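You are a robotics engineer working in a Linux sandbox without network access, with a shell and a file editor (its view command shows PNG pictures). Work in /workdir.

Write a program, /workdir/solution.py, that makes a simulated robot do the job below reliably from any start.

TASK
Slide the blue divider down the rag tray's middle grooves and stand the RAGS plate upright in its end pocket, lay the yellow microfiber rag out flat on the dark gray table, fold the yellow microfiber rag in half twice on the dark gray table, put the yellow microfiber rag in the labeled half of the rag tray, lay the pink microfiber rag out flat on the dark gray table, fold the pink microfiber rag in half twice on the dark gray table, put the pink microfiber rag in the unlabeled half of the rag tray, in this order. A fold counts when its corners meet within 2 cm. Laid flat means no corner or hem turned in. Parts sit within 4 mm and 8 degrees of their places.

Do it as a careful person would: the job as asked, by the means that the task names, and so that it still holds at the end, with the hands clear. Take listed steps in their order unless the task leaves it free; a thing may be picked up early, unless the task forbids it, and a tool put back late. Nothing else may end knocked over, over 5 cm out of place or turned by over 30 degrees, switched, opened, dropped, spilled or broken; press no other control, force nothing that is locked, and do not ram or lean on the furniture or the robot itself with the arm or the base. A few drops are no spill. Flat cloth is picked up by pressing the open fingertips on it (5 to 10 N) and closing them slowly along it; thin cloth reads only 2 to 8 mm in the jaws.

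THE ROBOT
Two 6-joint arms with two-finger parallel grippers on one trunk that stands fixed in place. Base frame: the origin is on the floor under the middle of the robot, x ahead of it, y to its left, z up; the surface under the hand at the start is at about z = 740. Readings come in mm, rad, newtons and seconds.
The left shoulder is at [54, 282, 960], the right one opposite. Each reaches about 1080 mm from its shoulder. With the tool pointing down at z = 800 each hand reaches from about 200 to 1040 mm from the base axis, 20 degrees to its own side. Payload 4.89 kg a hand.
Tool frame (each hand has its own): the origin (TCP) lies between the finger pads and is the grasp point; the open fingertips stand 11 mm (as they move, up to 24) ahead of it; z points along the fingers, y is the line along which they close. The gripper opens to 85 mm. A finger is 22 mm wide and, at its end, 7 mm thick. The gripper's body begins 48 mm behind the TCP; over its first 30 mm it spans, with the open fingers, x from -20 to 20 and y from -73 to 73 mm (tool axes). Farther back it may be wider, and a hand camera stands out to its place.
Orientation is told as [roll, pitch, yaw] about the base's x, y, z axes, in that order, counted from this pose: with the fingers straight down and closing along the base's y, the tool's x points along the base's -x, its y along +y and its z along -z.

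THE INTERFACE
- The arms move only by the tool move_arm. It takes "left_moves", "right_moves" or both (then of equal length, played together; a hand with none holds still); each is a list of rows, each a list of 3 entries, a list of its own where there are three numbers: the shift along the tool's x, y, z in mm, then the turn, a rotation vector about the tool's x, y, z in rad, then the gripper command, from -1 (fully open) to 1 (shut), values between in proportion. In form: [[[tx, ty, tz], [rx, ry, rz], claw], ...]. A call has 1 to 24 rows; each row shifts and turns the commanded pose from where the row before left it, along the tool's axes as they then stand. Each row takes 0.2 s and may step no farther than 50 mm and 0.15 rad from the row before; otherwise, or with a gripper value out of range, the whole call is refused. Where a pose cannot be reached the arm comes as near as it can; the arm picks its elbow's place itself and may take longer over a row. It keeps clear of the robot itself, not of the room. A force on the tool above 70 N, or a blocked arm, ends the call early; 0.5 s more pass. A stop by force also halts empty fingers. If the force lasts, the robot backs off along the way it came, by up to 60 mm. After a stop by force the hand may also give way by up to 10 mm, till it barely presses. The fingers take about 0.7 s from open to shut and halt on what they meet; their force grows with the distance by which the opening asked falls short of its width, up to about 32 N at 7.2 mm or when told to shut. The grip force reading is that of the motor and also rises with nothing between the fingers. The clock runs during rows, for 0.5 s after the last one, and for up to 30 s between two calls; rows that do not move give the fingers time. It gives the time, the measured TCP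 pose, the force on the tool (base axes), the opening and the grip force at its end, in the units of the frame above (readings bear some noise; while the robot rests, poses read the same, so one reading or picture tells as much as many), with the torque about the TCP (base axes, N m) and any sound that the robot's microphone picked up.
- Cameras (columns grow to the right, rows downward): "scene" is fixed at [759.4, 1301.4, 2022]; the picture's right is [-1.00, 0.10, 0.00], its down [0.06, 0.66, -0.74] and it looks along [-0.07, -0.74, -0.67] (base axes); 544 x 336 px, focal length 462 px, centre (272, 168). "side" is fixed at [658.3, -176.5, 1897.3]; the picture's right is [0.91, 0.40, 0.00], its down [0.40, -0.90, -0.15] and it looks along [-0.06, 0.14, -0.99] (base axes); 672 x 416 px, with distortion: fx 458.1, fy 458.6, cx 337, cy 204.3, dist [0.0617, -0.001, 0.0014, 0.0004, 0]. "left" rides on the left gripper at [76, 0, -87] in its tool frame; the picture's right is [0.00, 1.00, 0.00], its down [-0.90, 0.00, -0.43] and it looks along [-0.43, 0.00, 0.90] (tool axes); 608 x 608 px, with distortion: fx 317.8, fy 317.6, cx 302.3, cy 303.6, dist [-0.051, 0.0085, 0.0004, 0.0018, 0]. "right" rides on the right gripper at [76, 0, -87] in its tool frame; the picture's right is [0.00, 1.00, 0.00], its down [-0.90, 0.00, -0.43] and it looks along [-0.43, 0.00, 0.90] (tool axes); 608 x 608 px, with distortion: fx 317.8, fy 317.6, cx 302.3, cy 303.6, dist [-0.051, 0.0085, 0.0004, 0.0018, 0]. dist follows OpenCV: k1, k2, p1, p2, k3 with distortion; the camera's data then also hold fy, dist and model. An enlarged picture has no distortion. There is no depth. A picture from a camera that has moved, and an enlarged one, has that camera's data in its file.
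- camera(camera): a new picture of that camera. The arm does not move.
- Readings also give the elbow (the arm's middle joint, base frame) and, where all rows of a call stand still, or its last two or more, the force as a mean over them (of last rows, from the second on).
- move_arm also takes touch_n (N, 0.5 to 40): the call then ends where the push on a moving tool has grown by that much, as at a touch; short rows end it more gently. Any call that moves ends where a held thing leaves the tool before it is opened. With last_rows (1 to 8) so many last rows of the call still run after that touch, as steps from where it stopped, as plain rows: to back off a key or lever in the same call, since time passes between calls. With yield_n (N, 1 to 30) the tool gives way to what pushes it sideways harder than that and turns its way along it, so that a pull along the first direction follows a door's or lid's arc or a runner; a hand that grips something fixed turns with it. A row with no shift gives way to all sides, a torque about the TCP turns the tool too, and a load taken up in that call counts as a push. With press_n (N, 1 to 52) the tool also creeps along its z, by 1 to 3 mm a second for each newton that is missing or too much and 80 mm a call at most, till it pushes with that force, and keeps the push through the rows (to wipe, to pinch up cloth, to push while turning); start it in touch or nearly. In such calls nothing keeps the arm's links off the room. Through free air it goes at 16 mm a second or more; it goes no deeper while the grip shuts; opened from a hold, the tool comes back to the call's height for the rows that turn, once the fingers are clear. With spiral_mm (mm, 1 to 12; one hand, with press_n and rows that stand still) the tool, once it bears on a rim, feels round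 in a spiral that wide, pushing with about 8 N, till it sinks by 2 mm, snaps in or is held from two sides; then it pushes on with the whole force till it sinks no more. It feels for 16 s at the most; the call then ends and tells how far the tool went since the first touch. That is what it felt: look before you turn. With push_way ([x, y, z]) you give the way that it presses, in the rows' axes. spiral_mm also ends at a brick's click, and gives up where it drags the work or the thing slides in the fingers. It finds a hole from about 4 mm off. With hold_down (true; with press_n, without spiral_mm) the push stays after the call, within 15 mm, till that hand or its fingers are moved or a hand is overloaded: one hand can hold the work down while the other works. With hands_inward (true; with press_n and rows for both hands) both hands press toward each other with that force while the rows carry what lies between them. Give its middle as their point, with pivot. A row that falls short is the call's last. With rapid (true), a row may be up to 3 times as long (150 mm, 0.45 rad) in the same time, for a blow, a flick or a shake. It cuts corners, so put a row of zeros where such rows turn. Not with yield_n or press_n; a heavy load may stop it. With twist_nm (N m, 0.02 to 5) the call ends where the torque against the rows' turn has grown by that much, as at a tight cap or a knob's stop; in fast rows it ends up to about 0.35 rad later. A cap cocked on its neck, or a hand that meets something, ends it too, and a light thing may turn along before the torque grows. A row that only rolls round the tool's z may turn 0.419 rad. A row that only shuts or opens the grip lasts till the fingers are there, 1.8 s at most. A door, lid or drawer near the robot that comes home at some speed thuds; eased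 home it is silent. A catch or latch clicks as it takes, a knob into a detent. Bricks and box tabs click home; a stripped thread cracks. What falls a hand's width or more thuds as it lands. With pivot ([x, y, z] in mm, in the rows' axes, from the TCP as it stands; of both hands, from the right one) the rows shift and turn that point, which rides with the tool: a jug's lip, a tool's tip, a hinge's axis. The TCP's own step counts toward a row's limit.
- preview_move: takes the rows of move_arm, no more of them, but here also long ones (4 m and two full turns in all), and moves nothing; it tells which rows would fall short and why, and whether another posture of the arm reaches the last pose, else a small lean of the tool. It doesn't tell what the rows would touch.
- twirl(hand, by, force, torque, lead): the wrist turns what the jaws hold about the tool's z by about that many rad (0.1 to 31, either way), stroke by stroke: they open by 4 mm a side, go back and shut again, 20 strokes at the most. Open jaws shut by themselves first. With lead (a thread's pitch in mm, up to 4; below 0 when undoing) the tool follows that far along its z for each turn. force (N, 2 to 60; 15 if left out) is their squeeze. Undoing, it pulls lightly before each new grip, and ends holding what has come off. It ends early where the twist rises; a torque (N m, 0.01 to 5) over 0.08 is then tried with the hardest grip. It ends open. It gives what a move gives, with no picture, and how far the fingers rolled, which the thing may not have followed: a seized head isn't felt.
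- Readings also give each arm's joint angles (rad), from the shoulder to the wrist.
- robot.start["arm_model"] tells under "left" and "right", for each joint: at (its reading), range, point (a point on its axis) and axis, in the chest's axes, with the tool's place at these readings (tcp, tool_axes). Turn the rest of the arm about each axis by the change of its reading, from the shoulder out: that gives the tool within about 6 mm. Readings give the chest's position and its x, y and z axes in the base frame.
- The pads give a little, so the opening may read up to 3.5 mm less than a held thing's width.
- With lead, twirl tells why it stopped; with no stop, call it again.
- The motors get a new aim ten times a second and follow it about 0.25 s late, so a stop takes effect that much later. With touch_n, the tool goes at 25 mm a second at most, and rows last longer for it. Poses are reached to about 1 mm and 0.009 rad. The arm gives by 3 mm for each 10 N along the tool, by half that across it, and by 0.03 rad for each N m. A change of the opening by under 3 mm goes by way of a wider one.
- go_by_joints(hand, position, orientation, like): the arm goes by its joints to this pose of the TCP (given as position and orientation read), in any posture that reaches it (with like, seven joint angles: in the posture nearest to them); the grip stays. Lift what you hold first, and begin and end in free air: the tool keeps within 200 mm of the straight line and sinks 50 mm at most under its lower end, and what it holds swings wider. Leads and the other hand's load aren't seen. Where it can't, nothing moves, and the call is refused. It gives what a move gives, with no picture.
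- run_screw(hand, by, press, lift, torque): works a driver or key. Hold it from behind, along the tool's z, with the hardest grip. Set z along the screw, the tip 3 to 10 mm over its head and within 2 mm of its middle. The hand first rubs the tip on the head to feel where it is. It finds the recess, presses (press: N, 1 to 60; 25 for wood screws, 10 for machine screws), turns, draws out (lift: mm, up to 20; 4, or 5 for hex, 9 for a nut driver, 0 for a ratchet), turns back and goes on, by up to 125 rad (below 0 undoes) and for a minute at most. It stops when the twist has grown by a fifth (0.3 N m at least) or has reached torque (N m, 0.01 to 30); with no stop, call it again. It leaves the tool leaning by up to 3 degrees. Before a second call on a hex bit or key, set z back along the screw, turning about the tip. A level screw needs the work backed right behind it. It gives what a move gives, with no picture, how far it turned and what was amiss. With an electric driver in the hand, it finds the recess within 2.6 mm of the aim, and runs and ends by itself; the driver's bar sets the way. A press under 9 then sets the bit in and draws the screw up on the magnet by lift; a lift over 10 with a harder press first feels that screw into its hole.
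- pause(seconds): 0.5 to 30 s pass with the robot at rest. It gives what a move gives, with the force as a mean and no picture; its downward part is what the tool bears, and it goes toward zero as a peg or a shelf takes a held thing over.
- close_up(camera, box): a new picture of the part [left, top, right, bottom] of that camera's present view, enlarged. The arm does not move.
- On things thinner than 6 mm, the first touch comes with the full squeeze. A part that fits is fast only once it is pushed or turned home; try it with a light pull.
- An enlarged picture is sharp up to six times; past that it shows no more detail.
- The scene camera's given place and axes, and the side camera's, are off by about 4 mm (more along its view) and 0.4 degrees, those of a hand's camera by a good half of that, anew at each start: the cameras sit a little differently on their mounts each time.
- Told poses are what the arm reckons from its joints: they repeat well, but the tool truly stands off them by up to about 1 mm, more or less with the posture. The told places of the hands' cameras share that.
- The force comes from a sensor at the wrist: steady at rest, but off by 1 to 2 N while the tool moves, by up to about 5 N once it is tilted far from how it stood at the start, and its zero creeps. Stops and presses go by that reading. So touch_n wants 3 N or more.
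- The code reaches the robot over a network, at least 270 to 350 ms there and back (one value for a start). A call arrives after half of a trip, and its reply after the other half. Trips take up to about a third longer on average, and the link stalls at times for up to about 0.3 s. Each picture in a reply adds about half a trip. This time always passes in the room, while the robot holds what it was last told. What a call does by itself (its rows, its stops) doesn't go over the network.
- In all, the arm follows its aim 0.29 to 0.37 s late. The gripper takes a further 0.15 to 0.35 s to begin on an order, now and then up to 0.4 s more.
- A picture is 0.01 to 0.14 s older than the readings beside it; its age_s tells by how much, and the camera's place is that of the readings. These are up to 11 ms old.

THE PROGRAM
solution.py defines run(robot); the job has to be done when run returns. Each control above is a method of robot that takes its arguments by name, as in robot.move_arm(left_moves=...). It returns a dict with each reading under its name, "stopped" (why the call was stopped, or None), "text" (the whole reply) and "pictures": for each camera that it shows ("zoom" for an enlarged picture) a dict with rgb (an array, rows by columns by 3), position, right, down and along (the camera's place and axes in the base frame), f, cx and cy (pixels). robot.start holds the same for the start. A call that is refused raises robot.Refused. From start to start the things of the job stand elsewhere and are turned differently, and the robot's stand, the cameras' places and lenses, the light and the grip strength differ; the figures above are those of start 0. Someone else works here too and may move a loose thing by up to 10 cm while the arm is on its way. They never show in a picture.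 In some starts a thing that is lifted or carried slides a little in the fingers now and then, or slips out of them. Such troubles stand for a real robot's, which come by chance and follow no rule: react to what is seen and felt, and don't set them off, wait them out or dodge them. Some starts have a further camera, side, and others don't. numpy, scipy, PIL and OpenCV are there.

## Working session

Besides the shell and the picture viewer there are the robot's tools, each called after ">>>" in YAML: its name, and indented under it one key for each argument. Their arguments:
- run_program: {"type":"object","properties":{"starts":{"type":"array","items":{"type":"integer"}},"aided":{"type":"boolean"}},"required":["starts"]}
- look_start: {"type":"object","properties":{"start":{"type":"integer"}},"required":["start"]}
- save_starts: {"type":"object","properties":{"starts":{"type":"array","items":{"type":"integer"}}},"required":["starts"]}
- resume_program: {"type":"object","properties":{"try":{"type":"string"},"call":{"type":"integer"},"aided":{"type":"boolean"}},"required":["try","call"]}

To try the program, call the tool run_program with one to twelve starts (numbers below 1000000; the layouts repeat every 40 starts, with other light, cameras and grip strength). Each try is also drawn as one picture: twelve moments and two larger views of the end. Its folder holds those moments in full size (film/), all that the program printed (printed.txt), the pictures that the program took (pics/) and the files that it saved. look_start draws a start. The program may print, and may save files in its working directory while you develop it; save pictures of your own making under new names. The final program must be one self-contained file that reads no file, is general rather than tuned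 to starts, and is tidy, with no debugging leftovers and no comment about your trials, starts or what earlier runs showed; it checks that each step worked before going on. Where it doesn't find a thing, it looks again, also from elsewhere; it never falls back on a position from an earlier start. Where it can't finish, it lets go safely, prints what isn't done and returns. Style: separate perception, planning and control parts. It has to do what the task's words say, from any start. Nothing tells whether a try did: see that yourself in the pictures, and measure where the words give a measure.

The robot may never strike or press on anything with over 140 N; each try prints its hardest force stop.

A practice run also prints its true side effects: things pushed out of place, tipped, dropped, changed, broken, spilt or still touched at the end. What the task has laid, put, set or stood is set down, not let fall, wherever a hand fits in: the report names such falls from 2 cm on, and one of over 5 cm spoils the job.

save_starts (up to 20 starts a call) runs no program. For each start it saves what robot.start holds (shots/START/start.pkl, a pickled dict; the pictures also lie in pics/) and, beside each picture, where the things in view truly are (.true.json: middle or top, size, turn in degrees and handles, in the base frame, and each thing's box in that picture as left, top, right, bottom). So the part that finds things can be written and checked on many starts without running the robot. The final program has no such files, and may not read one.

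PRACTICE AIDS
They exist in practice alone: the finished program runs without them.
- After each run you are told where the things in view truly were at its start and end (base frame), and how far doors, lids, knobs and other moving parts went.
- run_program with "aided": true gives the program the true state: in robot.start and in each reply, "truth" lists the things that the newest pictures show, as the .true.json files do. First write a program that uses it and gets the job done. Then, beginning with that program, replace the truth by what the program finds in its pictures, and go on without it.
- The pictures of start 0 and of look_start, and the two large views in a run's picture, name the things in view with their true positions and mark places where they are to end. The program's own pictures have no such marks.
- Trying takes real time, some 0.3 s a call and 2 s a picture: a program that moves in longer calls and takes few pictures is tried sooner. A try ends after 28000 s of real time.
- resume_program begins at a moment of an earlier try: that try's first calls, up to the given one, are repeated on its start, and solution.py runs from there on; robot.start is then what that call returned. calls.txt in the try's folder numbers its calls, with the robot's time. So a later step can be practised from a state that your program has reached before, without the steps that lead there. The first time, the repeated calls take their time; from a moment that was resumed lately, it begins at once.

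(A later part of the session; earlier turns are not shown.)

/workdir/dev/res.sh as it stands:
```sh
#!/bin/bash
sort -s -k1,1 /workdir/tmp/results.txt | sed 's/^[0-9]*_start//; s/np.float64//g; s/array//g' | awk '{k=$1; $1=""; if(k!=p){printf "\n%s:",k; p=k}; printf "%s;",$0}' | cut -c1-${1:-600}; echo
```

>>> run_program:
  starts: [1,2,17,18,45,48,91,98,139,124,9,46]
  aided: true

```text
start 1: the program ran to its end; ended at 305 s after 157 calls; force stops 0; side effects: none; picture: runs/043_start1/film.png
truly, at the start (base frame, mm): rag tray middle [753.0, -412.0, 765.0], turned -83.0 degrees; tray divider middle [877.0, -129.0, 775.0], turned -71.0 degrees; label plate middle [836.0, -143.0, 775.0], turned -71.0 degrees; yellow microfiber rag middle [533.0, 157.0, 759.0], its own corners [[533.0, 233.0, 741.0], [498.0, 135.0, 743.0], [546.0, 9.0, 741.0], [589.0, 225.0, 743.0]], 30% lying open; dark gray table top [700.0, -105.0, 740.0], turned -90.0 degrees; labeled half of the rag tray top [662.0, -423.0, 743.0], turned -83.0 degrees; pink microfiber rag middle [757.0, 266.0, 761.0], its own corners [[822.0, 342.0, 741.0], [768.0, 272.0, 741.0], [840.0, 173.0, 741.0], [665.0, 192.0, 745.0]], 26% lying open; unlabeled half of the rag tray top [853.0, -400.0, 743.0], turned -83.0 degrees
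truly, at the end (base frame, mm): rag tray middle [753.0, -412.0, 765.0], turned -83.0 degrees; tray divider middle [877.0, -129.0, 775.0], turned -71.0 degrees; label plate middle [836.0, -143.0, 775.0], turned -71.0 degrees; yellow microfiber rag middle [664.0, -413.0, 755.0], its own corners [[731.0, -431.0, 745.0], [745.0, -474.0, 751.0], [737.0, -460.0, 745.0], [732.0, -456.0, 745.0]], 25% lying open; dark gray table top [700.0, -105.0, 740.0], turned -90.0 degrees; labeled half of the rag tray top [662.0, -423.0, 743.0], turned -83.0 degrees; pink microfiber rag middle [902.0, 265.0, 754.0], its own corners [[967.0, 357.0, 741.0], [919.0, 259.0, 741.0], [951.0, 139.0, 741.0], [802.0, 190.0, 746.0]], 27% lying open; unlabeled half of the rag tray top [853.0, -399.0, 743.0], turned -83.0 degrees; divider holder middle [857.0, -136.0, 754.0], turned -71.0 degrees

start 2: the program ran to its end; ended at 286 s after 134 calls; force stops 0; side effects: none; picture: runs/043_start2/film.png
truly, at the start (base frame, mm): rag tray middle [715.0, -385.0, 765.0], turned -33.0 degrees; tray divider middle [869.0, -21.0, 775.0], turned -83.0 degrees; label plate middle [825.0, -26.0, 775.0], turned -83.0 degrees; yellow microfiber rag middle [539.0, 327.0, 760.0], its own corners [[536.0, 416.0, 741.0], [493.0, 324.0, 741.0], [516.0, 176.0, 741.0], [589.0, 387.0, 742.0]], 30% lying open; dark gray table top [700.0, -5.0, 740.0], turned -90.0 degrees; labeled half of the rag tray top [665.0, -462.0, 743.0], turned -33.0 degrees; pink microfiber rag middle [835.0, 343.0, 762.0], its own corners [[784.0, 451.0, 741.0], [821.0, 342.0, 741.0], [956.0, 310.0, 745.0], [775.0, 317.0, 741.0]], 24% lying open; unlabeled half of the rag tray top [769.0, -300.0, 743.0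], turned -33.0 degrees
truly, at the end (base frame, mm): rag tray middle [715.0, -385.0, 765.0], turned -33.0 degrees; tray divider middle [869.0, -21.0, 775.0], turned -83.0 degrees; label plate middle [825.0, -26.0, 775.0], turned -83.0 degrees; yellow microfiber rag middle [664.0, -456.0, 751.0], its own corners [[735.0, -419.0, 745.0], [748.0, -428.0, 767.0], [760.0, -432.0, 746.0], [757.0, -422.0, 745.0]], 26% lying open; dark gray table top [700.0, -5.0, 740.0], turned -90.0 degrees; labeled half of the rag tray top [665.0, -462.0, 743.0], turned -33.0 degrees; pink microfiber rag middle [835.0, 343.0, 762.0], its own corners [[784.0, 451.0, 741.0], [821.0, 342.0, 741.0], [956.0, 310.0, 745.0], [775.0, 317.0, 741.0]], 24% lying open; unlabeled half of the rag tray top [769.0, -300.0, 743.0], turned -33.0 degrees

start 17: the program ran to its end; ended at 345 s after 173 calls; force stops 0; side effects: none; picture: runs/043_start17/film.png
truly, at the start (base frame, mm): rag tray middle [833.0, -533.0, 765.0], turned 71.0 degrees; tray divider middle [867.0, -131.0, 775.0], turned -119.0 degrees; label plate middle [828.0, -109.0, 775.0], turned -119.0 degrees; yellow microfiber rag middle [621.0, 168.0, 762.0], its own corners [[655.0, 238.0, 741.0], [584.0, 154.0, 748.0], [567.0, 27.0, 741.0], [687.0, 211.0, 742.0]], 28% lying open; dark gray table top [800.0, -155.0, 740.0], turned -90.0 degrees; labeled half of the rag tray top [920.0, -564.0, 743.0], turned 71.0 degrees; pink microfiber rag middle [867.0, 219.0, 761.0], its own corners [[884.0, 325.0, 741.0], [902.0, 228.0, 741.0], [973.0, 164.0, 741.0], [786.0, 169.0, 741.0]], 26% lying open; unlabeled half of the rag tray top [739.0, -500.0, 743.0], turned 71.0 degrees; divider holder middle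 [847.0, -120.0, 754.0], turned -119.0 degrees
truly, at the end (base frame, mm): rag tray middle [833.0, -533.0, 765.0], turned 71.0 degrees; tray divider middle [867.0, -131.0, 775.0], turned -119.0 degrees; label plate middle [828.0, -109.0, 775.0], turned -119.0 degrees; yellow microfiber rag middle [920.0, -551.0, 748.0], its own corners [[993.0, -500.0, 745.0], [1008.0, -506.0, 751.0], [1014.0, -509.0, 745.0], [992.0, -514.0, 745.0]], 27% lying open; dark gray table top [800.0, -155.0, 740.0], turned -90.0 degrees; labeled half of the rag tray top [920.0, -564.0, 743.0], turned 71.0 degrees; pink microfiber rag middle [978.0, 220.0, 752.0], its own corners [[994.0, 345.0, 741.0], [1022.0, 242.0, 741.0], [1083.0, 162.0, 741.0], [894.0, 131.0, 742.0]], 28% lying open; unlabeled half of the rag tray top [739.0, -500.0, 743.0], turned 71.0 degrees

start 18: the program ran to its end; ended at 357 s after 173 calls; force stops 0; side effects: none; picture: runs/043_start18/film.png
truly, at the start (base frame, mm): rag tray middle [675.0, -332.0, 765.0], turned -159.0 degrees; tray divider middle [831.0, 73.0, 775.0], turned -87.0 degrees; label plate middle [787.0, 70.0, 775.0], turned -87.0 degrees; yellow microfiber rag middle [588.0, 399.0, 759.0], its own corners [[577.0, 474.0, 751.0], [552.0, 379.0, 743.0], [597.0, 249.0, 741.0], [646.0, 467.0, 741.0]], 31% lying open; dark gray table top [750.0, 45.0, 740.0], turned -90.0 degrees; labeled half of the rag tray top [643.0, -246.0, 743.0], turned -159.0 degrees; pink microfiber rag middle [824.0, 365.0, 762.0], its own corners [[890.0, 448.0, 741.0], [831.0, 389.0, 741.0], [873.0, 247.0, 783.0], [758.0, 386.0, 741.0]], 29% lying open; unlabeled half of the rag tray top [711.0, -426.0, 743.0], turned -159.0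 degrees
truly, at the end (base frame, mm): rag tray middle [675.0, -332.0, 765.0], turned -159.0 degrees; tray divider middle [831.0, 73.0, 775.0], turned -87.0 degrees; label plate middle [787.0, 70.0, 775.0], turned -87.0 degrees; yellow microfiber rag middle [643.0, -241.0, 748.0], its own corners [[717.0, -268.0, 745.0], [742.0, -273.0, 745.0], [742.0, -279.0, 745.0], [713.0, -271.0, 745.0]], 28% lying open; dark gray table top [750.0, 45.0, 740.0], turned -90.0 degrees; labeled half of the rag tray top [643.0, -246.0, 743.0], turned -159.0 degrees; pink microfiber rag middle [948.0, 371.0, 758.0], its own corners [[955.0, 449.0, 741.0], [966.0, 387.0, 741.0], [1000.0, 242.0, 781.0], [861.0, 375.0, 741.0]], 32% lying open; unlabeled half of the rag tray top [711.0, -426.0, 743.0], turned -159.0 degrees; divider holder middle [809.0, 71.0, 754.0], turned -87.0 degrees

start 45: the program ran to its end; ended at 349 s after 166 calls; force stops 0; side effects: none; picture: runs/043_start45/film.png
truly, at the start (base frame, mm): rag tray middle [577.0, -434.0, 765.0], turned -10.0 degrees; tray divider middle [821.0, -219.0, 775.0], turned -91.0 degrees; label plate middle [777.0, -218.0, 775.0], turned -91.0 degrees; yellow microfiber rag middle [505.0, 171.0, 756.0], its own corners [[546.0, 241.0, 741.0], [463.0, 176.0, 763.0], [439.0, 50.0, 743.0], [585.0, 208.0, 742.0]], 29% lying open; dark gray table top [700.0, -155.0, 740.0], turned -90.0 degrees; labeled half of the rag tray top [562.0, -524.0, 743.0], turned -10.0 degrees; pink microfiber rag middle [788.0, 116.0, 763.0], its own corners [[846.0, 201.0, 741.0], [790.0, 142.0, 741.0], [868.0, 11.0, 754.0], [722.0, 134.0, 741.0]], 30% lying open; unlabeled half of the rag tray top [594.0, -335.0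, 743.0], turned -10.0 degrees; divider holder middle [799.0, -219.0, 754.0], turned -91.0 degrees
truly, at the end (base frame, mm): rag tray middle [577.0, -434.0, 765.0], turned -10.0 degrees; tray divider middle [821.0, -219.0, 775.0], turned -91.0 degrees; label plate middle [777.0, -218.0, 775.0], turned -91.0 degrees; yellow microfiber rag middle [537.0, 689.0, 761.0], its own corners [[508.0, 785.0, 741.0], [555.0, 652.0, 741.0], [503.0, 625.0, 741.0], [595.0, 716.0, 742.0]], 20% lying open; dark gray table top [700.0, -155.0, 740.0], turned -90.0 degrees; labeled half of the rag tray top [562.0, -524.0, 743.0], turned -10.0 degrees; pink microfiber rag middle [582.0, -336.0, 756.0], its own corners [[674.0, -283.0, 745.0], [641.0, -282.0, 746.0], [647.0, -285.0, 746.0], [642.0, -297.0, 747.0]], 24% lying open; unlabeled half of the rag tray top [594.0, -335.0, 743.0], turned -10.0 degrees; divider holder middle [799.0, -219.0, 754.0], turned -91.0 degrees

start 48: the program ran to its end; ended at 481 s after 214 calls; force stops 0; side effects: none; picture: runs/043_start48/film.png
truly, at the start (base frame, mm): rag tray middle [769.0, -401.0, 765.0], turned -98.0 degrees; tray divider middle [829.0, -33.0, 775.0], turned -110.0 degrees; label plate middle [787.0, -18.0, 775.0], turned -110.0 degrees; yellow microfiber rag middle [686.0, 245.0, 761.0], its own corners [[711.0, 330.0, 741.0], [652.0, 240.0, 747.0], [613.0, 119.0, 741.0], [762.0, 282.0, 742.0]], 30% lying open; dark gray table top [800.0, -55.0, 740.0], turned -90.0 degrees; labeled half of the rag tray top [679.0, -389.0, 743.0], turned -98.0 degrees; pink microfiber rag middle [926.0, 251.0, 761.0], its own corners [[928.0, 360.0, 741.0], [925.0, 275.0, 741.0], [1038.0, 178.0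, 741.0], [832.0, 189.0, 743.0]], 28% lying open; unlabeled half of the rag tray top [869.0, -415.0, 743.0], turned -98.0 degrees; divider holder middle [808.0, -25.0, 754.0], turned -110.0 degrees
truly, at the end (base frame, mm): rag tray middle [769.0, -401.0, 765.0], turned -98.0 degrees; tray divider middle [829.0, -33.0, 775.0], turned -110.0 degrees; label plate middle [787.0, -18.0, 775.0], turned -110.0 degrees; yellow microfiber rag middle [650.0, 775.0, 764.0], its own corners [[674.0, 831.0, 741.0], [655.0, 756.0, 741.0], [629.0, 712.0, 741.0], [726.0, 782.0, 741.0]], 19% lying open; dark gray table top [800.0, -55.0, 740.0], turned -90.0 degrees; labeled half of the rag tray top [679.0, -389.0, 743.0], turned -98.0 degrees; pink microfiber rag middle [865.0, -413.0, 748.0], its own corners [[948.0, -354.0, 755.0], [943.0, -348.0, 750.0], [933.0, -355.0, 745.0], [939.0, -353.0, 758.0]], 27% lying open; unlabeled half of the rag tray top [869.0, -415.0, 743.0], turned -98.0 degrees

start 91: the program ran to its end; ended at 357 s after 165 calls; force stops 0; side effects: none; picture: runs/043_start91/film.png
truly, at the start (base frame, mm): rag tray middle [617.0, -420.0, 765.0], turned 71.0 degrees; tray divider middle [739.0, -38.0, 775.0], turned -89.0 degrees; label plate middle [695.0, -38.0, 775.0], turned -89.0 degrees; yellow microfiber rag middle [460.0, 293.0, 761.0], its own corners [[497.0, 359.0, 741.0], [416.0, 307.0, 741.0], [405.0, 154.0, 741.0], [534.0, 340.0, 741.0]], 29% lying open; dark gray table top [650.0, -55.0, 740.0], turned -90.0 degrees; labeled half of the rag tray top [703.0, -449.0, 743.0], turned 71.0 degrees; pink microfiber rag middle [716.0, 227.0, 764.0], its own corners [[681.0, 354.0, 741.0], [710.0, 241.0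, 741.0], [831.0, 200.0, 741.0], [670.0, 201.0, 741.0]], 24% lying open; unlabeled half of the rag tray top [522.0, -387.0, 743.0], turned 71.0 degrees; divider holder middle [717.0, -38.0, 754.0], turned -89.0 degrees
truly, at the end (base frame, mm): rag tray middle [617.0, -420.0, 765.0], turned 71.0 degrees; tray divider middle [739.0, -38.0, 775.0], turned -89.0 degrees; label plate middle [695.0, -38.0, 775.0], turned -89.0 degrees; yellow microfiber rag middle [698.0, -436.0, 750.0], its own corners [[708.0, -399.0, 745.0], [783.0, -384.0, 749.0], [787.0, -388.0, 745.0], [772.0, -382.0, 748.0]], 26% lying open; dark gray table top [650.0, -55.0, 740.0], turned -90.0 degrees; labeled half of the rag tray top [703.0, -449.0, 743.0], turned 71.0 degrees; pink microfiber rag middle [787.0, 225.0, 753.0], its own corners [[715.0, 341.0, 741.0], [724.0, 239.0, 741.0], [934.0, 206.0, 741.0], [766.0, 176.0, 741.0]], 28% lying open; unlabeled half of the rag tray top [522.0, -387.0, 743.0], turned 71.0 degrees

start 98: the program ran to its end; ended at 378 s after 180 calls; force stops 0; side effects: none; picture: runs/043_start98/film.png
truly, at the start (base frame, mm): rag tray middle [675.0, -332.0, 765.0], turned -159.0 degrees; tray divider middle [831.0, 73.0, 775.0], turned -87.0 degrees; label plate middle [787.0, 70.0, 775.0], turned -87.0 degrees; yellow microfiber rag middle [588.0, 399.0, 759.0], its own corners [[577.0, 474.0, 751.0], [552.0, 379.0, 743.0], [597.0, 249.0, 741.0], [646.0, 467.0, 741.0]], 31% lying open; dark gray table top [750.0, 45.0, 740.0], turned -90.0 degrees; labeled half of the rag tray top [643.0, -246.0, 743.0], turned -159.0 degrees; pink microfiber rag middle [824.0, 365.0, 762.0], its own corners [[890.0, 448.0, 741.0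], [831.0, 389.0, 741.0], [873.0, 247.0, 783.0], [758.0, 386.0, 741.0]], 29% lying open; unlabeled half of the rag tray top [711.0, -426.0, 743.0], turned -159.0 degrees; divider holder middle [809.0, 71.0, 754.0], turned -87.0 degrees
truly, at the end (base frame, mm): rag tray middle [675.0, -332.0, 765.0], turned -159.0 degrees; tray divider middle [831.0, 73.0, 775.0], turned -87.0 degrees; label plate middle [787.0, 70.0, 775.0], turned -87.0 degrees; yellow microfiber rag middle [642.0, -239.0, 748.0], its own corners [[716.0, -266.0, 745.0], [740.0, -270.0, 745.0], [740.0, -278.0, 745.0], [733.0, -278.0, 745.0]], 27% lying open; dark gray table top [750.0, 45.0, 740.0], turned -90.0 degrees; labeled half of the rag tray top [643.0, -246.0, 743.0], turned -159.0 degrees; pink microfiber rag middle [950.0, 371.0, 757.0], its own corners [[957.0, 452.0, 741.0], [966.0, 386.0, 741.0], [1009.0, 247.0, 781.0], [863.0, 372.0, 741.0]], 32% lying open; unlabeled half of the rag tray top [711.0, -426.0, 743.0], turned -159.0 degrees; divider holder middle [809.0, 71.0, 754.0], turned -87.0 degrees

start 139: the program ran to its end; ended at 371 s after 166 calls; force stops 0; side effects: none; picture: runs/043_start139/film.png
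truly, at the start (base frame, mm): rag tray middle [677.0, -337.0, 765.0], turned -62.0 degrees; tray divider middle [796.0, 2.0, 775.0], turned -77.0 degrees; label plate middle [753.0, -7.0, 775.0], turned -77.0 degrees; yellow microfiber rag middle [541.0, 208.0, 758.0], its own corners [[501.0, 294.0, 741.0], [489.0, 183.0, 741.0], [553.0, 127.0, 754.0], [575.0, 282.0, 741.0]], 30% lying open; dark gray table top [700.0, -55.0, 740.0], turned -90.0 degrees; labeled half of the rag tray top [596.0, -380.0, 743.0], turned -62.0 degrees; pink microfiber rag middle [802.0, 241.0, 757.0], its own corners [[865.0, 349.0, 741.0], [816.0, 267.0, 741.0], [868.0, 129.0, 775.0], [673.0, 261.0, 742.0]], 34% lying open; unlabeled half of the rag tray top [765.0, -289.0, 743.0], turned -62.0 degrees; divider holder middle [774.0, -3.0, 754.0], turned -77.0 degrees
truly, at the end (base frame, mm): rag tray middle [677.0, -337.0, 765.0], turned -62.0 degrees; tray divider middle [796.0, 2.0, 775.0], turned -77.0 degrees; label plate middle [753.0, -7.0, 775.0], turned -77.0 degrees; yellow microfiber rag middle [547.0, 795.0, 762.0], its own corners [[519.0, 845.0, 741.0], [519.0, 783.0, 741.0], [577.0, 763.0, 741.0], [603.0, 851.0, 744.0]], 23% lying open; dark gray table top [700.0, -55.0, 740.0], turned -90.0 degrees; labeled half of the rag tray top [596.0, -380.0, 743.0], turned -62.0 degrees; pink microfiber rag middle [776.0, -283.0, 749.0], its own corners [[874.0, -298.0, 765.0], [865.0, -298.0, 748.0], [866.0, -312.0, 751.0], [876.0, -301.0, 762.0]], 27% lying open; unlabeled half of the rag tray top [765.0, -289.0, 743.0], turned -62.0 degrees; divider holder middle [774.0, -3.0, 754.0], turned -77.0 degrees

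start 124: the program ran to its end; ended at 376 s after 173 calls; force stops 0; side effects: none; picture: runs/043_start124/film.png
truly, at the start (base frame, mm): rag tray middle [746.0, -334.0, 765.0], turned 108.0 degrees; tray divider middle [850.0, -38.0, 775.0], turned -55.0 degrees; label plate middle [814.0, -63.0, 775.0], turned -55.0 degrees; yellow microfiber rag middle [589.0, 303.0, 757.0], its own corners [[563.0, 397.0, 741.0], [544.0, 294.0, 741.0], [637.0, 156.0, 741.0], [626.0, 370.0, 743.0]], 33% lying open; dark gray table top [750.0, -5.0, 740.0], turned -90.0 degrees; labeled half of the rag tray top [833.0, -306.0, 743.0], turned 108.0 degrees; pink microfiber rag middle [841.0, 272.0, 763.0], its own corners [[866.0, 374.0, 741.0], [850.0, 279.0, 741.0], [960.0, 200.0, 741.0], [782.0, 244.0, 741.0]], 29% lying open; unlabeled half of the rag tray top [651.0, -366.0, 743.0], turned 108.0 degrees; divider holder middle [832.0, -50.0, 754.0], turned -55.0 degrees
truly, at the end (base frame, mm): rag tray middle [746.0, -334.0, 765.0], turned 108.0 degrees; tray divider middle [850.0, -38.0, 775.0], turned -55.0 degrees; label plate middle [814.0, -63.0, 775.0], turned -55.0 degrees; yellow microfiber rag middle [614.0, 836.0, 761.0], its own corners [[583.0, 882.0, 741.0], [576.0, 841.0, 742.0], [675.0, 803.0, 743.0], [667.0, 867.0, 744.0]], 24% lying open; dark gray table top [750.0, -5.0, 740.0], turned -90.0 degrees; labeled half of the rag tray top [833.0, -306.0, 743.0], turned 108.0 degrees; pink microfiber rag middle [652.0, -361.0, 748.0], its own corners [[742.0, -410.0, 748.0], [742.0, -408.0, 753.0], [734.0, -388.0, 748.0], [725.0, -394.0, 745.0]], 27% lying open; unlabeled half of the rag tray top [651.0, -366.0, 743.0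], turned 108.0 degrees; divider holder middle [832.0, -50.0, 754.0], turned -55.0 degrees

start 9: the program ran to its end; ended at 321 s after 153 calls; force stops 0; side effects: none; picture: runs/043_start9/film.png
truly, at the start (base frame, mm): rag tray middle [669.0, -468.0, 765.0], turned -10.0 degrees; tray divider middle [738.0, -119.0, 775.0], turned -75.0 degrees; label plate middle [695.0, -131.0, 775.0], turned -75.0 degrees; yellow microfiber rag middle [529.0, 298.0, 756.0], its own corners [[520.0, 374.0, 741.0], [487.0, 282.0, 741.0], [580.0, 147.0, 741.0], [563.0, 379.0, 742.0]], 33% lying open; dark gray table top [650.0, -55.0, 740.0], turned -90.0 degrees; labeled half of the rag tray top [654.0, -558.0, 743.0], turned -10.0 degrees; pink microfiber rag middle [746.0, 198.0, 762.0], its own corners [[785.0, 298.0, 741.0], [743.0, 197.0, 741.0], [828.0, 130.0, 741.0], [640.0, 183.0, 743.0]], 26% lying open; unlabeled half of the rag tray top [685.0, -369.0, 743.0], turned -10.0 degrees; divider holder middle [717.0, -125.0, 754.0], turned -75.0 degrees
truly, at the end (base frame, mm): rag tray middle [669.0, -468.0, 765.0], turned -10.0 degrees; tray divider middle [738.0, -119.0, 775.0], turned -75.0 degrees; label plate middle [695.0, -131.0, 775.0], turned -75.0 degrees; yellow microfiber rag middle [658.0, -555.0, 749.0], its own corners [[724.0, -524.0, 745.0], [709.0, -509.0, 768.0], [739.0, -495.0, 764.0], [741.0, -506.0, 757.0]], 27% lying open; dark gray table top [650.0, -55.0, 740.0], turned -90.0 degrees; labeled half of the rag tray top [654.0, -558.0, 743.0], turned -10.0 degrees; pink microfiber rag middle [850.0, 197.0, 755.0], its own corners [[870.0, 322.0, 741.0], [849.0, 193.0, 741.0], [930.0, 123.0, 744.0], [736.0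, 181.0, 743.0]], 29% lying open; unlabeled half of the rag tray top [685.0, -369.0, 743.0], turned -10.0 degrees

start 46: the program ran to its end; ended at 373 s after 180 calls; force stops 0; side effects: none; picture: runs/043_start46/film.png
truly, at the start (base frame, mm): rag tray middle [792.0, -442.0, 765.0], turned -18.0 degrees; tray divider middle [850.0, -96.0, 775.0], turned -122.0 degrees; label plate middle [813.0, -73.0, 775.0], turned -122.0 degrees; yellow microfiber rag middle [725.0, 274.0, 767.0], its own corners [[769.0, 344.0, 741.0], [685.0, 264.0, 746.0], [668.0, 153.0, 741.0], [768.0, 310.0, 741.0]], 26% lying open; dark gray table top [850.0, -55.0, 740.0], turned -90.0 degrees; labeled half of the rag tray top [764.0, -529.0, 743.0], turned -18.0 degrees; pink microfiber rag middle [923.0, 236.0, 764.0], its own corners [[948.0, 333.0, 741.0], [936.0, 232.0, 741.0], [1002.0, 152.0, 741.0], [837.0, 180.0, 743.0]], 23% lying open; unlabeled half of the rag tray top [822.0, -346.0, 743.0], turned -18.0 degrees; divider holder middle [832.0, -84.0, 754.0], turned -122.0 degrees
truly, at the end (base frame, mm): rag tray middle [792.0, -442.0, 765.0], turned -18.0 degrees; tray divider middle [850.0, -96.0, 775.0], turned -122.0 degrees; label plate middle [813.0, -73.0, 775.0], turned -122.0 degrees; yellow microfiber rag middle [703.0, 774.0, 762.0], its own corners [[695.0, 805.0, 741.0], [662.0, 774.0, 741.0], [687.0, 736.0, 741.0], [810.0, 786.0, 741.0]], 21% lying open; dark gray table top [850.0, -55.0, 740.0], turned -90.0 degrees; labeled half of the rag tray top [764.0, -529.0, 743.0], turned -18.0 degrees; pink microfiber rag middle [796.0, -347.0, 753.0], its own corners [[893.0, -302.0, 746.0], [872.0, -301.0, 745.0], [877.0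, -306.0, 746.0], [882.0, -309.0, 747.0]], 26% lying open; unlabeled half of the rag tray top [822.0, -346.0, 743.0], turned -18.0 degrees; divider holder middle [832.0, -84.0, 754.0], turned -122.0 degrees
```

```bash
cd /workdir; dev/res.sh 500
```

```text
1: flat [1. 1. 1. 1.] 137.5; free [-4.5 -0.5] [-2.5 -2.2]; free [ -6.6 -18.1] [ 5.9 -18. ]; F1 [[-1,2,2],[-2,-6,1]]; fold_Y [[-2,6,1],[-4,4,3],[-5,3,7]] xy6/9; tray_Y [[6,-29,0],[1,-25,0],[14,-43,6]] xy45/45;
124: flat [1. 3. 1. 1.] 206.7; free [ 8.3 20.4] [-3.4 13.7]; free [-7.6 -9.9] [ 3.1 -13.8]; F1 [[11,-7,2],[1,-5,2]]; fold_P [[-2,3,1],[-9,5,5],[-10,8,7]] xy12/14; tray_P [[17,-16,3],[9,6,3],[17,-14,8]] xy23/23;
139: flat [ 1. 1. 1. 14.] 165.7; free [-2.4 5.2] [-2.8 -6.2]; free [9.5 9.9] [2.5 7.5]; F1 [[-2,4,1],[2,0,3]]; fold_P [[-2,3,1],[-8,3,3],[-9,3,4]] xy9/10; tray_P [[1,-14,3],[11,-3,14],[9,0,17]] xy16/21;
17: flat [1. 1. 1. 1.] 144.3; free [-1.8 3.9] [-4. -0.5]; free [ -4.4 -16.5] [ 11.2 -17.8]; F1 [[1,2,2],[4,-1,3]]; fold_Y [[-2,4,1],[-11,7,2],[-11,9,6]] xy14/15; tray_Y [[21,-9,0],[-1,-14,0],[15,-6,6]] xy22/22;
18: flat [1. 1. 5. 1.] 166.9; free [-1.1 6.8] [-6.8 3. ]; free [-2.6 7.1] [-1.2 7.4]; F1 [[4,0,2],[-2,-6,2]]; fold_Y [[1,1,2],[-3,1,3],[-1,-1,5]] xy4/5; tray_Y [[25,-5,0],[25,-11,0],[-4,-3,0]] xy30/30;
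2: flat [ 1. 12. 1. 1.] 125.6; free [-1.3 5.7] [-3.5 -4. ]; free [6.5 6.5] [5.1 1.7]; F1 [[-3,1,1],[0,-8,10]]; fold_Y [[-1,4,2],[-11,8,3],[-8,13,17]] xy15/22; tray_Y [[22,-3,0],[25,-13,1],[13,-9,22]] xy28/28;
45: flat [ 1. 1. 1. 12.] 153.7; free [-10.5 -14.6] [ 10.8 -19.2]; free [-10.1 -27.3] [ -2.6 -24.2]; F1 [[2,5,3],[-1,-1,2]]; fold_P [[-1,1,2],[-1,15,2],[-7,6,14]] xy15/16; tray_P [[-33,1,1],[-27,-2,1],[-32,-14,2]] xy34/34;
46: flat [1. 1. 1. 1.] 170.7; free [-9.2 -6.6] [-4.1 -9.1]; free [-5.9 0.5] [-5. 5.2]; F1 [[2,5,2],[-7,-4,1]]; fold_P [[-1,-1,2],[-7,3,2],[-7,-2,3]] xy7/7; tray_P [[21,-1,1],[5,-5,1],[10,-8,2]] xy21/21;
48: flat [ 1. 10. 1. 2.] 309.2; free [ 3.2 20.8] [-18.5 12.3]; free [10.5 18.1] [-2.8 17.2]; F1 [[11,-2,2],[-9,4,2]]; fold_P [[-1,-1,2],[-1,9,7],[-4,0,10]] xy10/11; tray_P [[10,7,5],[15,1,10],[6,2,13]] xy15/18;
9: flat [ 2. 16. 1. 1.] 145.8; free [-3.9 1.1] [-3.5 -6. ]; free [-5. 1.7] [-6.2 -0.2]; F1 [[-1,0,2],[2,-7,15]]; fold_Y [[2,1,2],[-2,2,3],[17,14,15]] xy22/26; tray_Y [[17,18,12],[15,29,19],[-15,15,23]] xy33/37;
91: flat [3. 1. 2. 1.] 143.7; free [-6.5 -0.8] [-6.5 -1.5]; free [-7.1 -8.4] [ 2.4 -8.6]; F1 [[-2,2,1],[2,-2,2]]; fold_Y [[-7,3,2],[0,2,2],[-7,4,5]] xy8/9; tray_Y [[79,11,0],[64,17,3],[75,15,4]] xy79/79;
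98: flat [ 1. 1. 13. 1.] 184.1; free [ 0.9 30.9] [-20.5 23.6]; free [-6.7 -4.1] [-4.7 -1.3]; F1 [[-9,-3,0],[-2,-9,5]]; fold_Y [[2,-5,1],[-8,-1,4],[-4,-1,5]] xy10/11; tray_Y [[24,-4,0],[24,-12,0],[17,-12,0]] xy26/26;
```

```bash
cd /workdir; ls; ls src dev tmp | head -120; wc -l src/*.py; cp -r src tmp/src_043
```

```text
build.py
dev
mont.py
pics
runs
shots
solution.py
src
start0
summ.py
tmp
v
dev:
__pycache__
devlog.py
exp.py
fake.py
fv.py
head.py
hv.py
jm.py
lg.sh
lib.py
lint.py
res.sh
rows.py
t1.py
t_a.py
t_b.py
t_c.py
t_d.py
t_f.py
t_fold.py
t_k.py
t_p2.py
t_pr.py
t_r.py
tv.py

src:
a_base.py
b1_pictures.py
b2_rags.py
b3_blocks.py
c_kin.py
d0_part_plan.py
d1_cloth_plan.py
d2_fold_plan.py
e1_arms.py
e2_scene.py
f0_part_ctl.py
f1_cloth_ctl.py

tmp:
01_a.jpg
01_a.pkl
02_p.jpg
02_p.pkl
03_q.jpg
03_q.pkl
04_p.jpg
04_p.pkl
05_q.jpg
05_q.pkl
06_flat.jpg
06_flat.pkl
07_hang.jpg
07_hang.pkl
08_fold1.jpg
08_fold1.pkl
09_hang.jpg
09_hang.pkl
10_fold2.jpg
10_fold2.pkl
11_carry.jpg
11_carry.pkl
12_tray.jpg
12_tray.pkl
col.py
col2.py
col3.py
dr.py
e.py
e1.py
e2.py
e3.py
ed.py
feas.py
feas2.py
fit.py
fk.py
fk2.py
hem.py
hem2.py
hem3.py
hemdata.pkl
m1.py
p1.py
p2.py
p3.py
p4.py
p5.py
p6.py
probe.npy
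q1.py
q2.py
q3.py
q4.py
reach.py
results.txt
src_029
src_034
src_037
src_040
st.py
t.py
ticket
vv.py
way.py
  175 src/a_base.py
   88 src/b1_pictures.py
  157 src/b2_rags.py
  197 src/b3_blocks.py
  151 src/c_kin.py
  106 src/d0_part_plan.py
  126 src/d1_cloth_plan.py
   93 src/d2_fold_plan.py
  116 src/e1_arms.py
  119 src/e2_scene.py
  145 src/f0_part_ctl.py
  264 src/f1_cloth_ctl.py
 1737 total
```

```bash
cd /workdir; cat src/f1_cloth_ctl.py
```

```text
# ---------------------------------------------------------------- control: cloth

class ClothWork:
    """The hands' work on one rag."""

    def __init__(self, arms, scene, colour, middle):
        self.arms, self.scene, self.colour, self.middle = arms, scene, colour, middle

    def view(self):
        """Looks at the rag from right above, wherever it has got to."""
        for _ in range(3):
            over = self.middle
            self.arms.go({"left": viewpoint("left", at_height(over + [5, 0], TABLE_Z), 305)})
            wide = self.arms.look("left")
            outline = rag_outline(wide, self.colour, over, 400, 2.0)
            self.middle = self.scene.find_rag(self.colour) if outline is None else (outline.min(0) + outline.max(0)) / 2
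            if outline is not None and norm(self.middle - over) < 75:
                break
        else:
            raise Trouble(f"the {self.colour} rag can't be seen from above")
        margin = outline + 22 * unit(outline - self.middle)
        view = RagView(self.arms.look("left", wide.box_round(at_height(margin, TABLE_Z))), self.colour, self.middle)
        dev.keep(dev.caller() + '_' + self.colour[0].upper(), self.colour)  #dev
        return view

    def holds(self, hands):
        return all(self.arms.width(h) > 0.8 for h in hands)

    def check_hold(self, hands):
        if not self.holds(hands):
            raise Trouble("the fingers hold nothing")

    def slide(self, start, goal, swing, line):
        """Shifts and turns the rag with open fingertips pressed on it. Wide turns are made well within the table."""
        places = start, self.scene.spot if abs(swing) > 0.35 else start, goal
        path = next(filter(None, (slide_path("left", places, swing, turned(line, slew))
                                  for slew in (0, 0.8, -0.8, 1.6))), None)
        if path is None:
            raise Trouble("the rag is out of reach")
        self.arms.rub({"left": path})
        self.middle = goal + turned(self.middle - start, swing)

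    def to_edge(self, view, way, locate, target):
        """Moves the rag till the end that now faces this way juts out over the table's edge, round the target.

        locate(view, way) tells the way in which that end truly faces, and its corners. The last stretch is a pull at
        that end, which keeps the cloth smooth. Returns the last view."""
        for _ in range(6):
            way, ends = locate(view, way)
            middle, swing = ends.mean(0), wrap(np.pi - heading(way))
            wide = norm(ends[0] - ends[-1]) > 200
            dev.note('to_edge', (ends - target).ravel(), round(swing, 2))  #dev
            aligned = abs(swing) < 0.2 and abs(middle[1] - target[1]) < 25 and middle[0] > target[0] - 6
            if aligned and (ends[:, 0].max() if wide else middle[0]) < target[0] + 6:
                return view
            draw = aligned and wide and plan_draw(
                {h: (end + EDGE_OFFSET * [1, -SIDE[h]], [target[0], end[1]] + EDGE_OFFSET * [1, -SIDE[h]], 0.0)
                 for h, end in zip(HANDS, ends[::-1])}, self.scene.blocks)
            if draw:
                self.arms.rub(draw, 80)
            elif aligned:
                start = middle - way * 70
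                self.slide(start, start + AHEAD * (target[0] - middle[0]), swing / 2, across(way))
            else:
                goal = target + AHEAD * STAGE + turned(view.centroid - middle, swing)
                self.slide(view.centroid, goal, swing, across(way) if wide else way)
            view, way = self.view(), -AHEAD
        raise Trouble("the rag does not come to the table's edge")

    def side_to_edge(self, view, way, y):
        """Slides the side that faces this way out over the table's edge. Returns its corners and the far ones."""
        lengths = side_lengths(view.frame(way))[[0, 2], None]

        def locate(seen, way):
            frame = seen.frame(way)
            ways = unit(frame[[0, 3]] - frame[[1, 2]])
            return unit(ways.sum(0)), frame[[1, 2]] + ways * lengths

        view = self.to_edge(view, way, locate, np.array([self.scene.table.front - OVERHANG, y]))
        return locate(view, -AHEAD)[1], view.frame()[[1, 2]], view

    def plan(self, grips, then):
        clamps = plan_clamps(grips, self.scene.blocks, then)
        if clamps is None:
            raise Trouble("the rag's end is out of reach")
        dev.note('clamps', *[np.round([*c.tips, *c[1:]], 2).tolist() for c in clamps.values()])  #dev
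        return clamps

    def clamp(self, clamps, layers, still=()):
        """Shuts the fingers on the cloth at the table's edge. If a hand gets none, all come away open again."""
        paths = each(clamps, lambda c: c.path(layers))
        self.arms.go(each(paths, lambda p: p[0]), still)
        if not self.arms.move(each(paths, lambda p: p[1:]), speed=150) and self.holds(clamps):
            return True
        self.arms.move(each(paths, lambda p: p[4::-1]), speed=150)
        return False

    def clamp_in_turn(self, clamps):
        """With both fingertips on the rag, clamps it so that one hand always keeps it from sliding off the table.

        If a hand gets no cloth, the other takes the rag back onto the table and lets go."""
        arms = self.arms
        pin = arms.aim("right")
        arms.move({"right": [pin.but(rows=2)]}, press_n=6, hold_down=True)
        arms.rise(["left"], 50)
        if not self.clamp({"left": clamps["left"]}, 1, still=["right"]):
            arms.move({"right": [pin.but(point=pin.point + [120, 0, 0])]}, 100, press_n=6)
            arms.rise(["right"], 70)
            return False
        arms.rise(["right"], 50)
        if not self.clamp({"right": clamps["right"]}, 1, still=["left"]):
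            arms.go({}, still=["left"])
            clamp = clamps["left"]
            arms.move({"left": [clamp.pose(clamp.tips + AHEAD * 80, 110, clamp.slant / 2),
                                *clamp.turn_over(clamp.tips + AHEAD * 250, 0)]}, speed=150)
            return False
        return True

    def stretch(self):
        """Draws the hands apart till the hanging rag is taut. Returns each hand's y, eased off a little."""
        arms, y = self.arms, self.scene.spot[1]
        arms.move({h: [pose.but(point=pose.point + [0, y + SIDE[h] * 150 - pose.tips[1], 0], rows=12)]
                   for h, pose in arms.aims().items()}, touch_n=4)
        dev.note('span', round(arms.pose("left").tips[1] - arms.pose("right").tips[1]))  #dev
        return {h: arms.pose(h).tips[1] - SIDE[h] * 4 for h in HANDS}

    def spread(self, draw, corners, overhang, inset):
        """Draws two corners out over the table's edge, clamps them, lets the rag hang and draws it onto the table."""
        arms, front = self.arms, self.scene.table.front
        grips = {h: (np.array([front + 3, y - SIDE[h] * inset]), overhang + 3) for h, y in corners.items()}
        clamps = self.plan(grips, lambda hand, clamp: spread_paths(hand, clamp, front, clamp.tips[1]))
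        arms.drag(draw, 100)
        if not self.clamp_in_turn(clamps):
            return
        arms.must({h: spread_paths(h, c, front, c.tips[1] - SIDE[h] * 8)[0] for h, c in clamps.items()})
        paths = {h: spread_paths(h, clamps[h], front, y) for h, y in self.stretch().items()}
        arms.must(each(paths, lambda p: p[1]), speed=180)
        arms.move(each(paths, lambda p: p[2]), speed=150)

    def brush(self, view):
        """Turns back the corner of which most is missing. False if no hand gets there."""
        frame = view.frame()
        missing = view.missing(frame)
        corner = frame[np.argmax(missing)]
        plan = plan_brush(corner, unit(frame.mean(0) - corner), 2 * missing.max() + 28, self.scene.blocks)
        if plan:
            hand, path = plan
            self.arms.go({hand: path[0]})
            self.arms.must({hand: path[1:]}, speed=80)
        return plan is not None

    def lay_flat(self):
        """Turns the rag's best side to the robot, draws it straight and spreads the rag from it, till it is flat."""
        scene, front, y = self.scene, self.scene.table.front, self.scene.spot[1]
        brushes = draws = spreads = 0
        for step in range(24):
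            view = self.view()
            if view.is_flat():
                return view
            if view.outline[:, 0].min() < front:
                start = np.maximum(view.centroid, [front + 60, -np.inf])
                self.slide(start, start + AHEAD * (front + 50 - view.outline[:, 0].min()), 0.0, LEFT)
                continue
            if brushes and view.is_square() and self.brush(view):
                brushes -= 1
                continue
            doubled = spreads and view.area < 0.6 * RAG_SIDE ** 2
            overhang, inset = (11.0, 13.0) if doubled else (OVERHANG, GRIP_INSET)
            side = best_side(view, -AHEAD, 0.8 if step and draws < 2 else 0.3)
            swing, middle = wrap(np.pi - heading(side.outward)), side.first.point + side.chord / 2
            straight = side.bulge < 25 and side.belly < 14 and norm(side.chord) > 255
            ready = (straight or draws >= 2) and abs(swing) < 0.35 and norm(middle - [front + 45, y]) < 100
            moves = (straightening(side, front - overhang, y, EDGE_OFFSET) if ready
                     else straightening(side, front + 20 + side.belly / 2, y, CORNER_OFFSET))
            paths = abs(swing) < 0.7 and plan_draw(moves, scene.blocks)
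            dev.note('draw', round(side.trust, 2), len(side.points), side.chord, round(side.bulge), round(side.belly), round(swing, 2), ready, bool(paths), doubled)  #dev
            if not paths:
                start = view.centroid + 0.35 * (side.points[len(side.points) // 2] - view.centroid)
                self.slide(start, scene.spot + [40, 0], swing, unit(side.chord))
                draws = 0
                continue
            self.middle, draws = np.array([front + 160, y]), draws + 1
            if ready:
                self.spread(paths, {h: goal[1] + SIDE[h] * EDGE_OFFSET[1] for h, (_, goal, _) in moves.items()}, overhang, inset)
                brushes, draws, spreads = 2, 0, spreads + 1
            else:
                self.arms.rub(paths, 100)
        raise Trouble("the rag does not come to lie flat")

    def free_corner(self, hand, expected):
        """The corner of the rag's free end on this hand's side, as its camera sees it while the rag is doubled back."""
        view = RagView(self.arms.look(hand), self.colour, expected + [25, -SIDE[hand] * 20], (55, 90))
        dev.keep('free_' + self.colour[0].upper(), self.colour)  #dev
        return view.frame()[0 if hand == "right" else 3]

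    def fold(self, view, way, layers):
        """Folds the end that faces this way onto the other end. Returns the view after it."""
        arms, front = self.arms, self.scene.table.front
        near, far, view = self.side_to_edge(view, way, self.scene.fold_y[layers])
        inset = GRIP_INSET / norm(far[1] - far[0])
        grips = {}
        for hand, share in (("left", 1 - inset), ("right", inset)):
            hem, goal = (right + (left - right) * share for right, left in (near, far))
            along = unit(goal - hem)
            bite = (front + 3 - hem[0]) / along[0]
            grips[hand] = hem + along * bite, bite
        clamps = self.plan(grips, lambda hand, clamp: fold_paths(clamp, front, layers))
        if not self.clamp(clamps, layers):
            raise Trouble("the fingers miss the rag's end")
        paths = each(clamps, lambda c: fold_paths(c, front, layers))
        arms.must(each(paths, lambda p: p[0]))
        dev.snap(arms, 'hang_' + self.colour[0].upper(), self.colour)  #dev
        arms.must(each(paths, lambda p: p[1]), speed=160)
        self.check_hold(clamps)
        corners = {h: self.free_corner(h, free_end(c, front) + LEFT * SIDE[h] * GRIP_INSET) for h, c in clamps.items()}
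        hem, middle = unit(corners["left"] - corners["right"]), (corners["left"] + corners["right"]) / 2
        half = norm(clamps["left"].tips - clamps["right"].tips) / 2
        dev.result('free', *[corners[h] - free_end(c, front) - LEFT * SIDE[h] * GRIP_INSET for h, c in clamps.items()])  #dev
        dev.note('corners', corners)  #dev
        paths = {h: fold_paths(c, front, layers, middle + hem * SIDE[h] * half - across(hem) * c.bite) for h, c in clamps.items()}
        arms.must(each(paths, lambda p: p[2]), speed=100)
        arms.move(each(paths, lambda p: p[3]), speed=150)
        self.middle = middle + AHEAD * RAG_SIDE / 4
        view = self.view()
        dev.note('folded', side_lengths(view.frame()), view.missing(view.frame()))  #dev
        return view

    def stow(self, view, way, labeled):
        """Takes the folded rag by the corner that faces this way and lays it in this half of the tray."""
        arms, scene, front = self.arms, self.scene, self.scene.table.front

        def diagonal(seen, way):
            near, _, far, _ = seen.frame(turned(way, -np.pi / 4))
            return far, near - far

        length = norm(diagonal(view, way)[1])

        def locate(seen, way):
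            far, along = diagonal(seen, way)
            return unit(along), (far + unit(along) * length)[None]

        view = self.to_edge(view, way, locate, np.array([front - 34, min(scene.spot[1], 100)]))
        way, (corner,) = locate(view, -AHEAD)
        bite = (front + 3 - corner[0]) / -way[0]
        middle = scene.half_middle(labeled)
        for way in sorted(direction(scene.tray.angle + np.pi / 4 + np.arange(4) * np.pi / 2), key=lambda w: w[0]):
            clamps = plan_clamps({"right": (corner + AHEAD * bite, bite)}, (),
                                 lambda hand, clamp: stow_paths(hand, clamp, middle, way, length))
            if clamps:
                break
        else:
            raise Trouble("the tray is out of reach")
        carry, lay, leave = stow_paths("right", clamps["right"], middle, way, length)
        if not self.clamp(clamps, 4):
            raise Trouble("the fingers miss the rag's corner")
        arms.must({"right": carry}, speed=150)
        self.check_hold(["right"])
        arms.must({"right": lay}, speed=90)
        arms.move({"right": leave})
        arms.go({"right": viewpoint("right", at_height(middle + [5, 0], TABLE_Z), 265)})
        arms.look("right", [150, 50, 450, 350])
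        dev.keep('tray_' + self.colour[0].upper(), self.colour)  #dev
```

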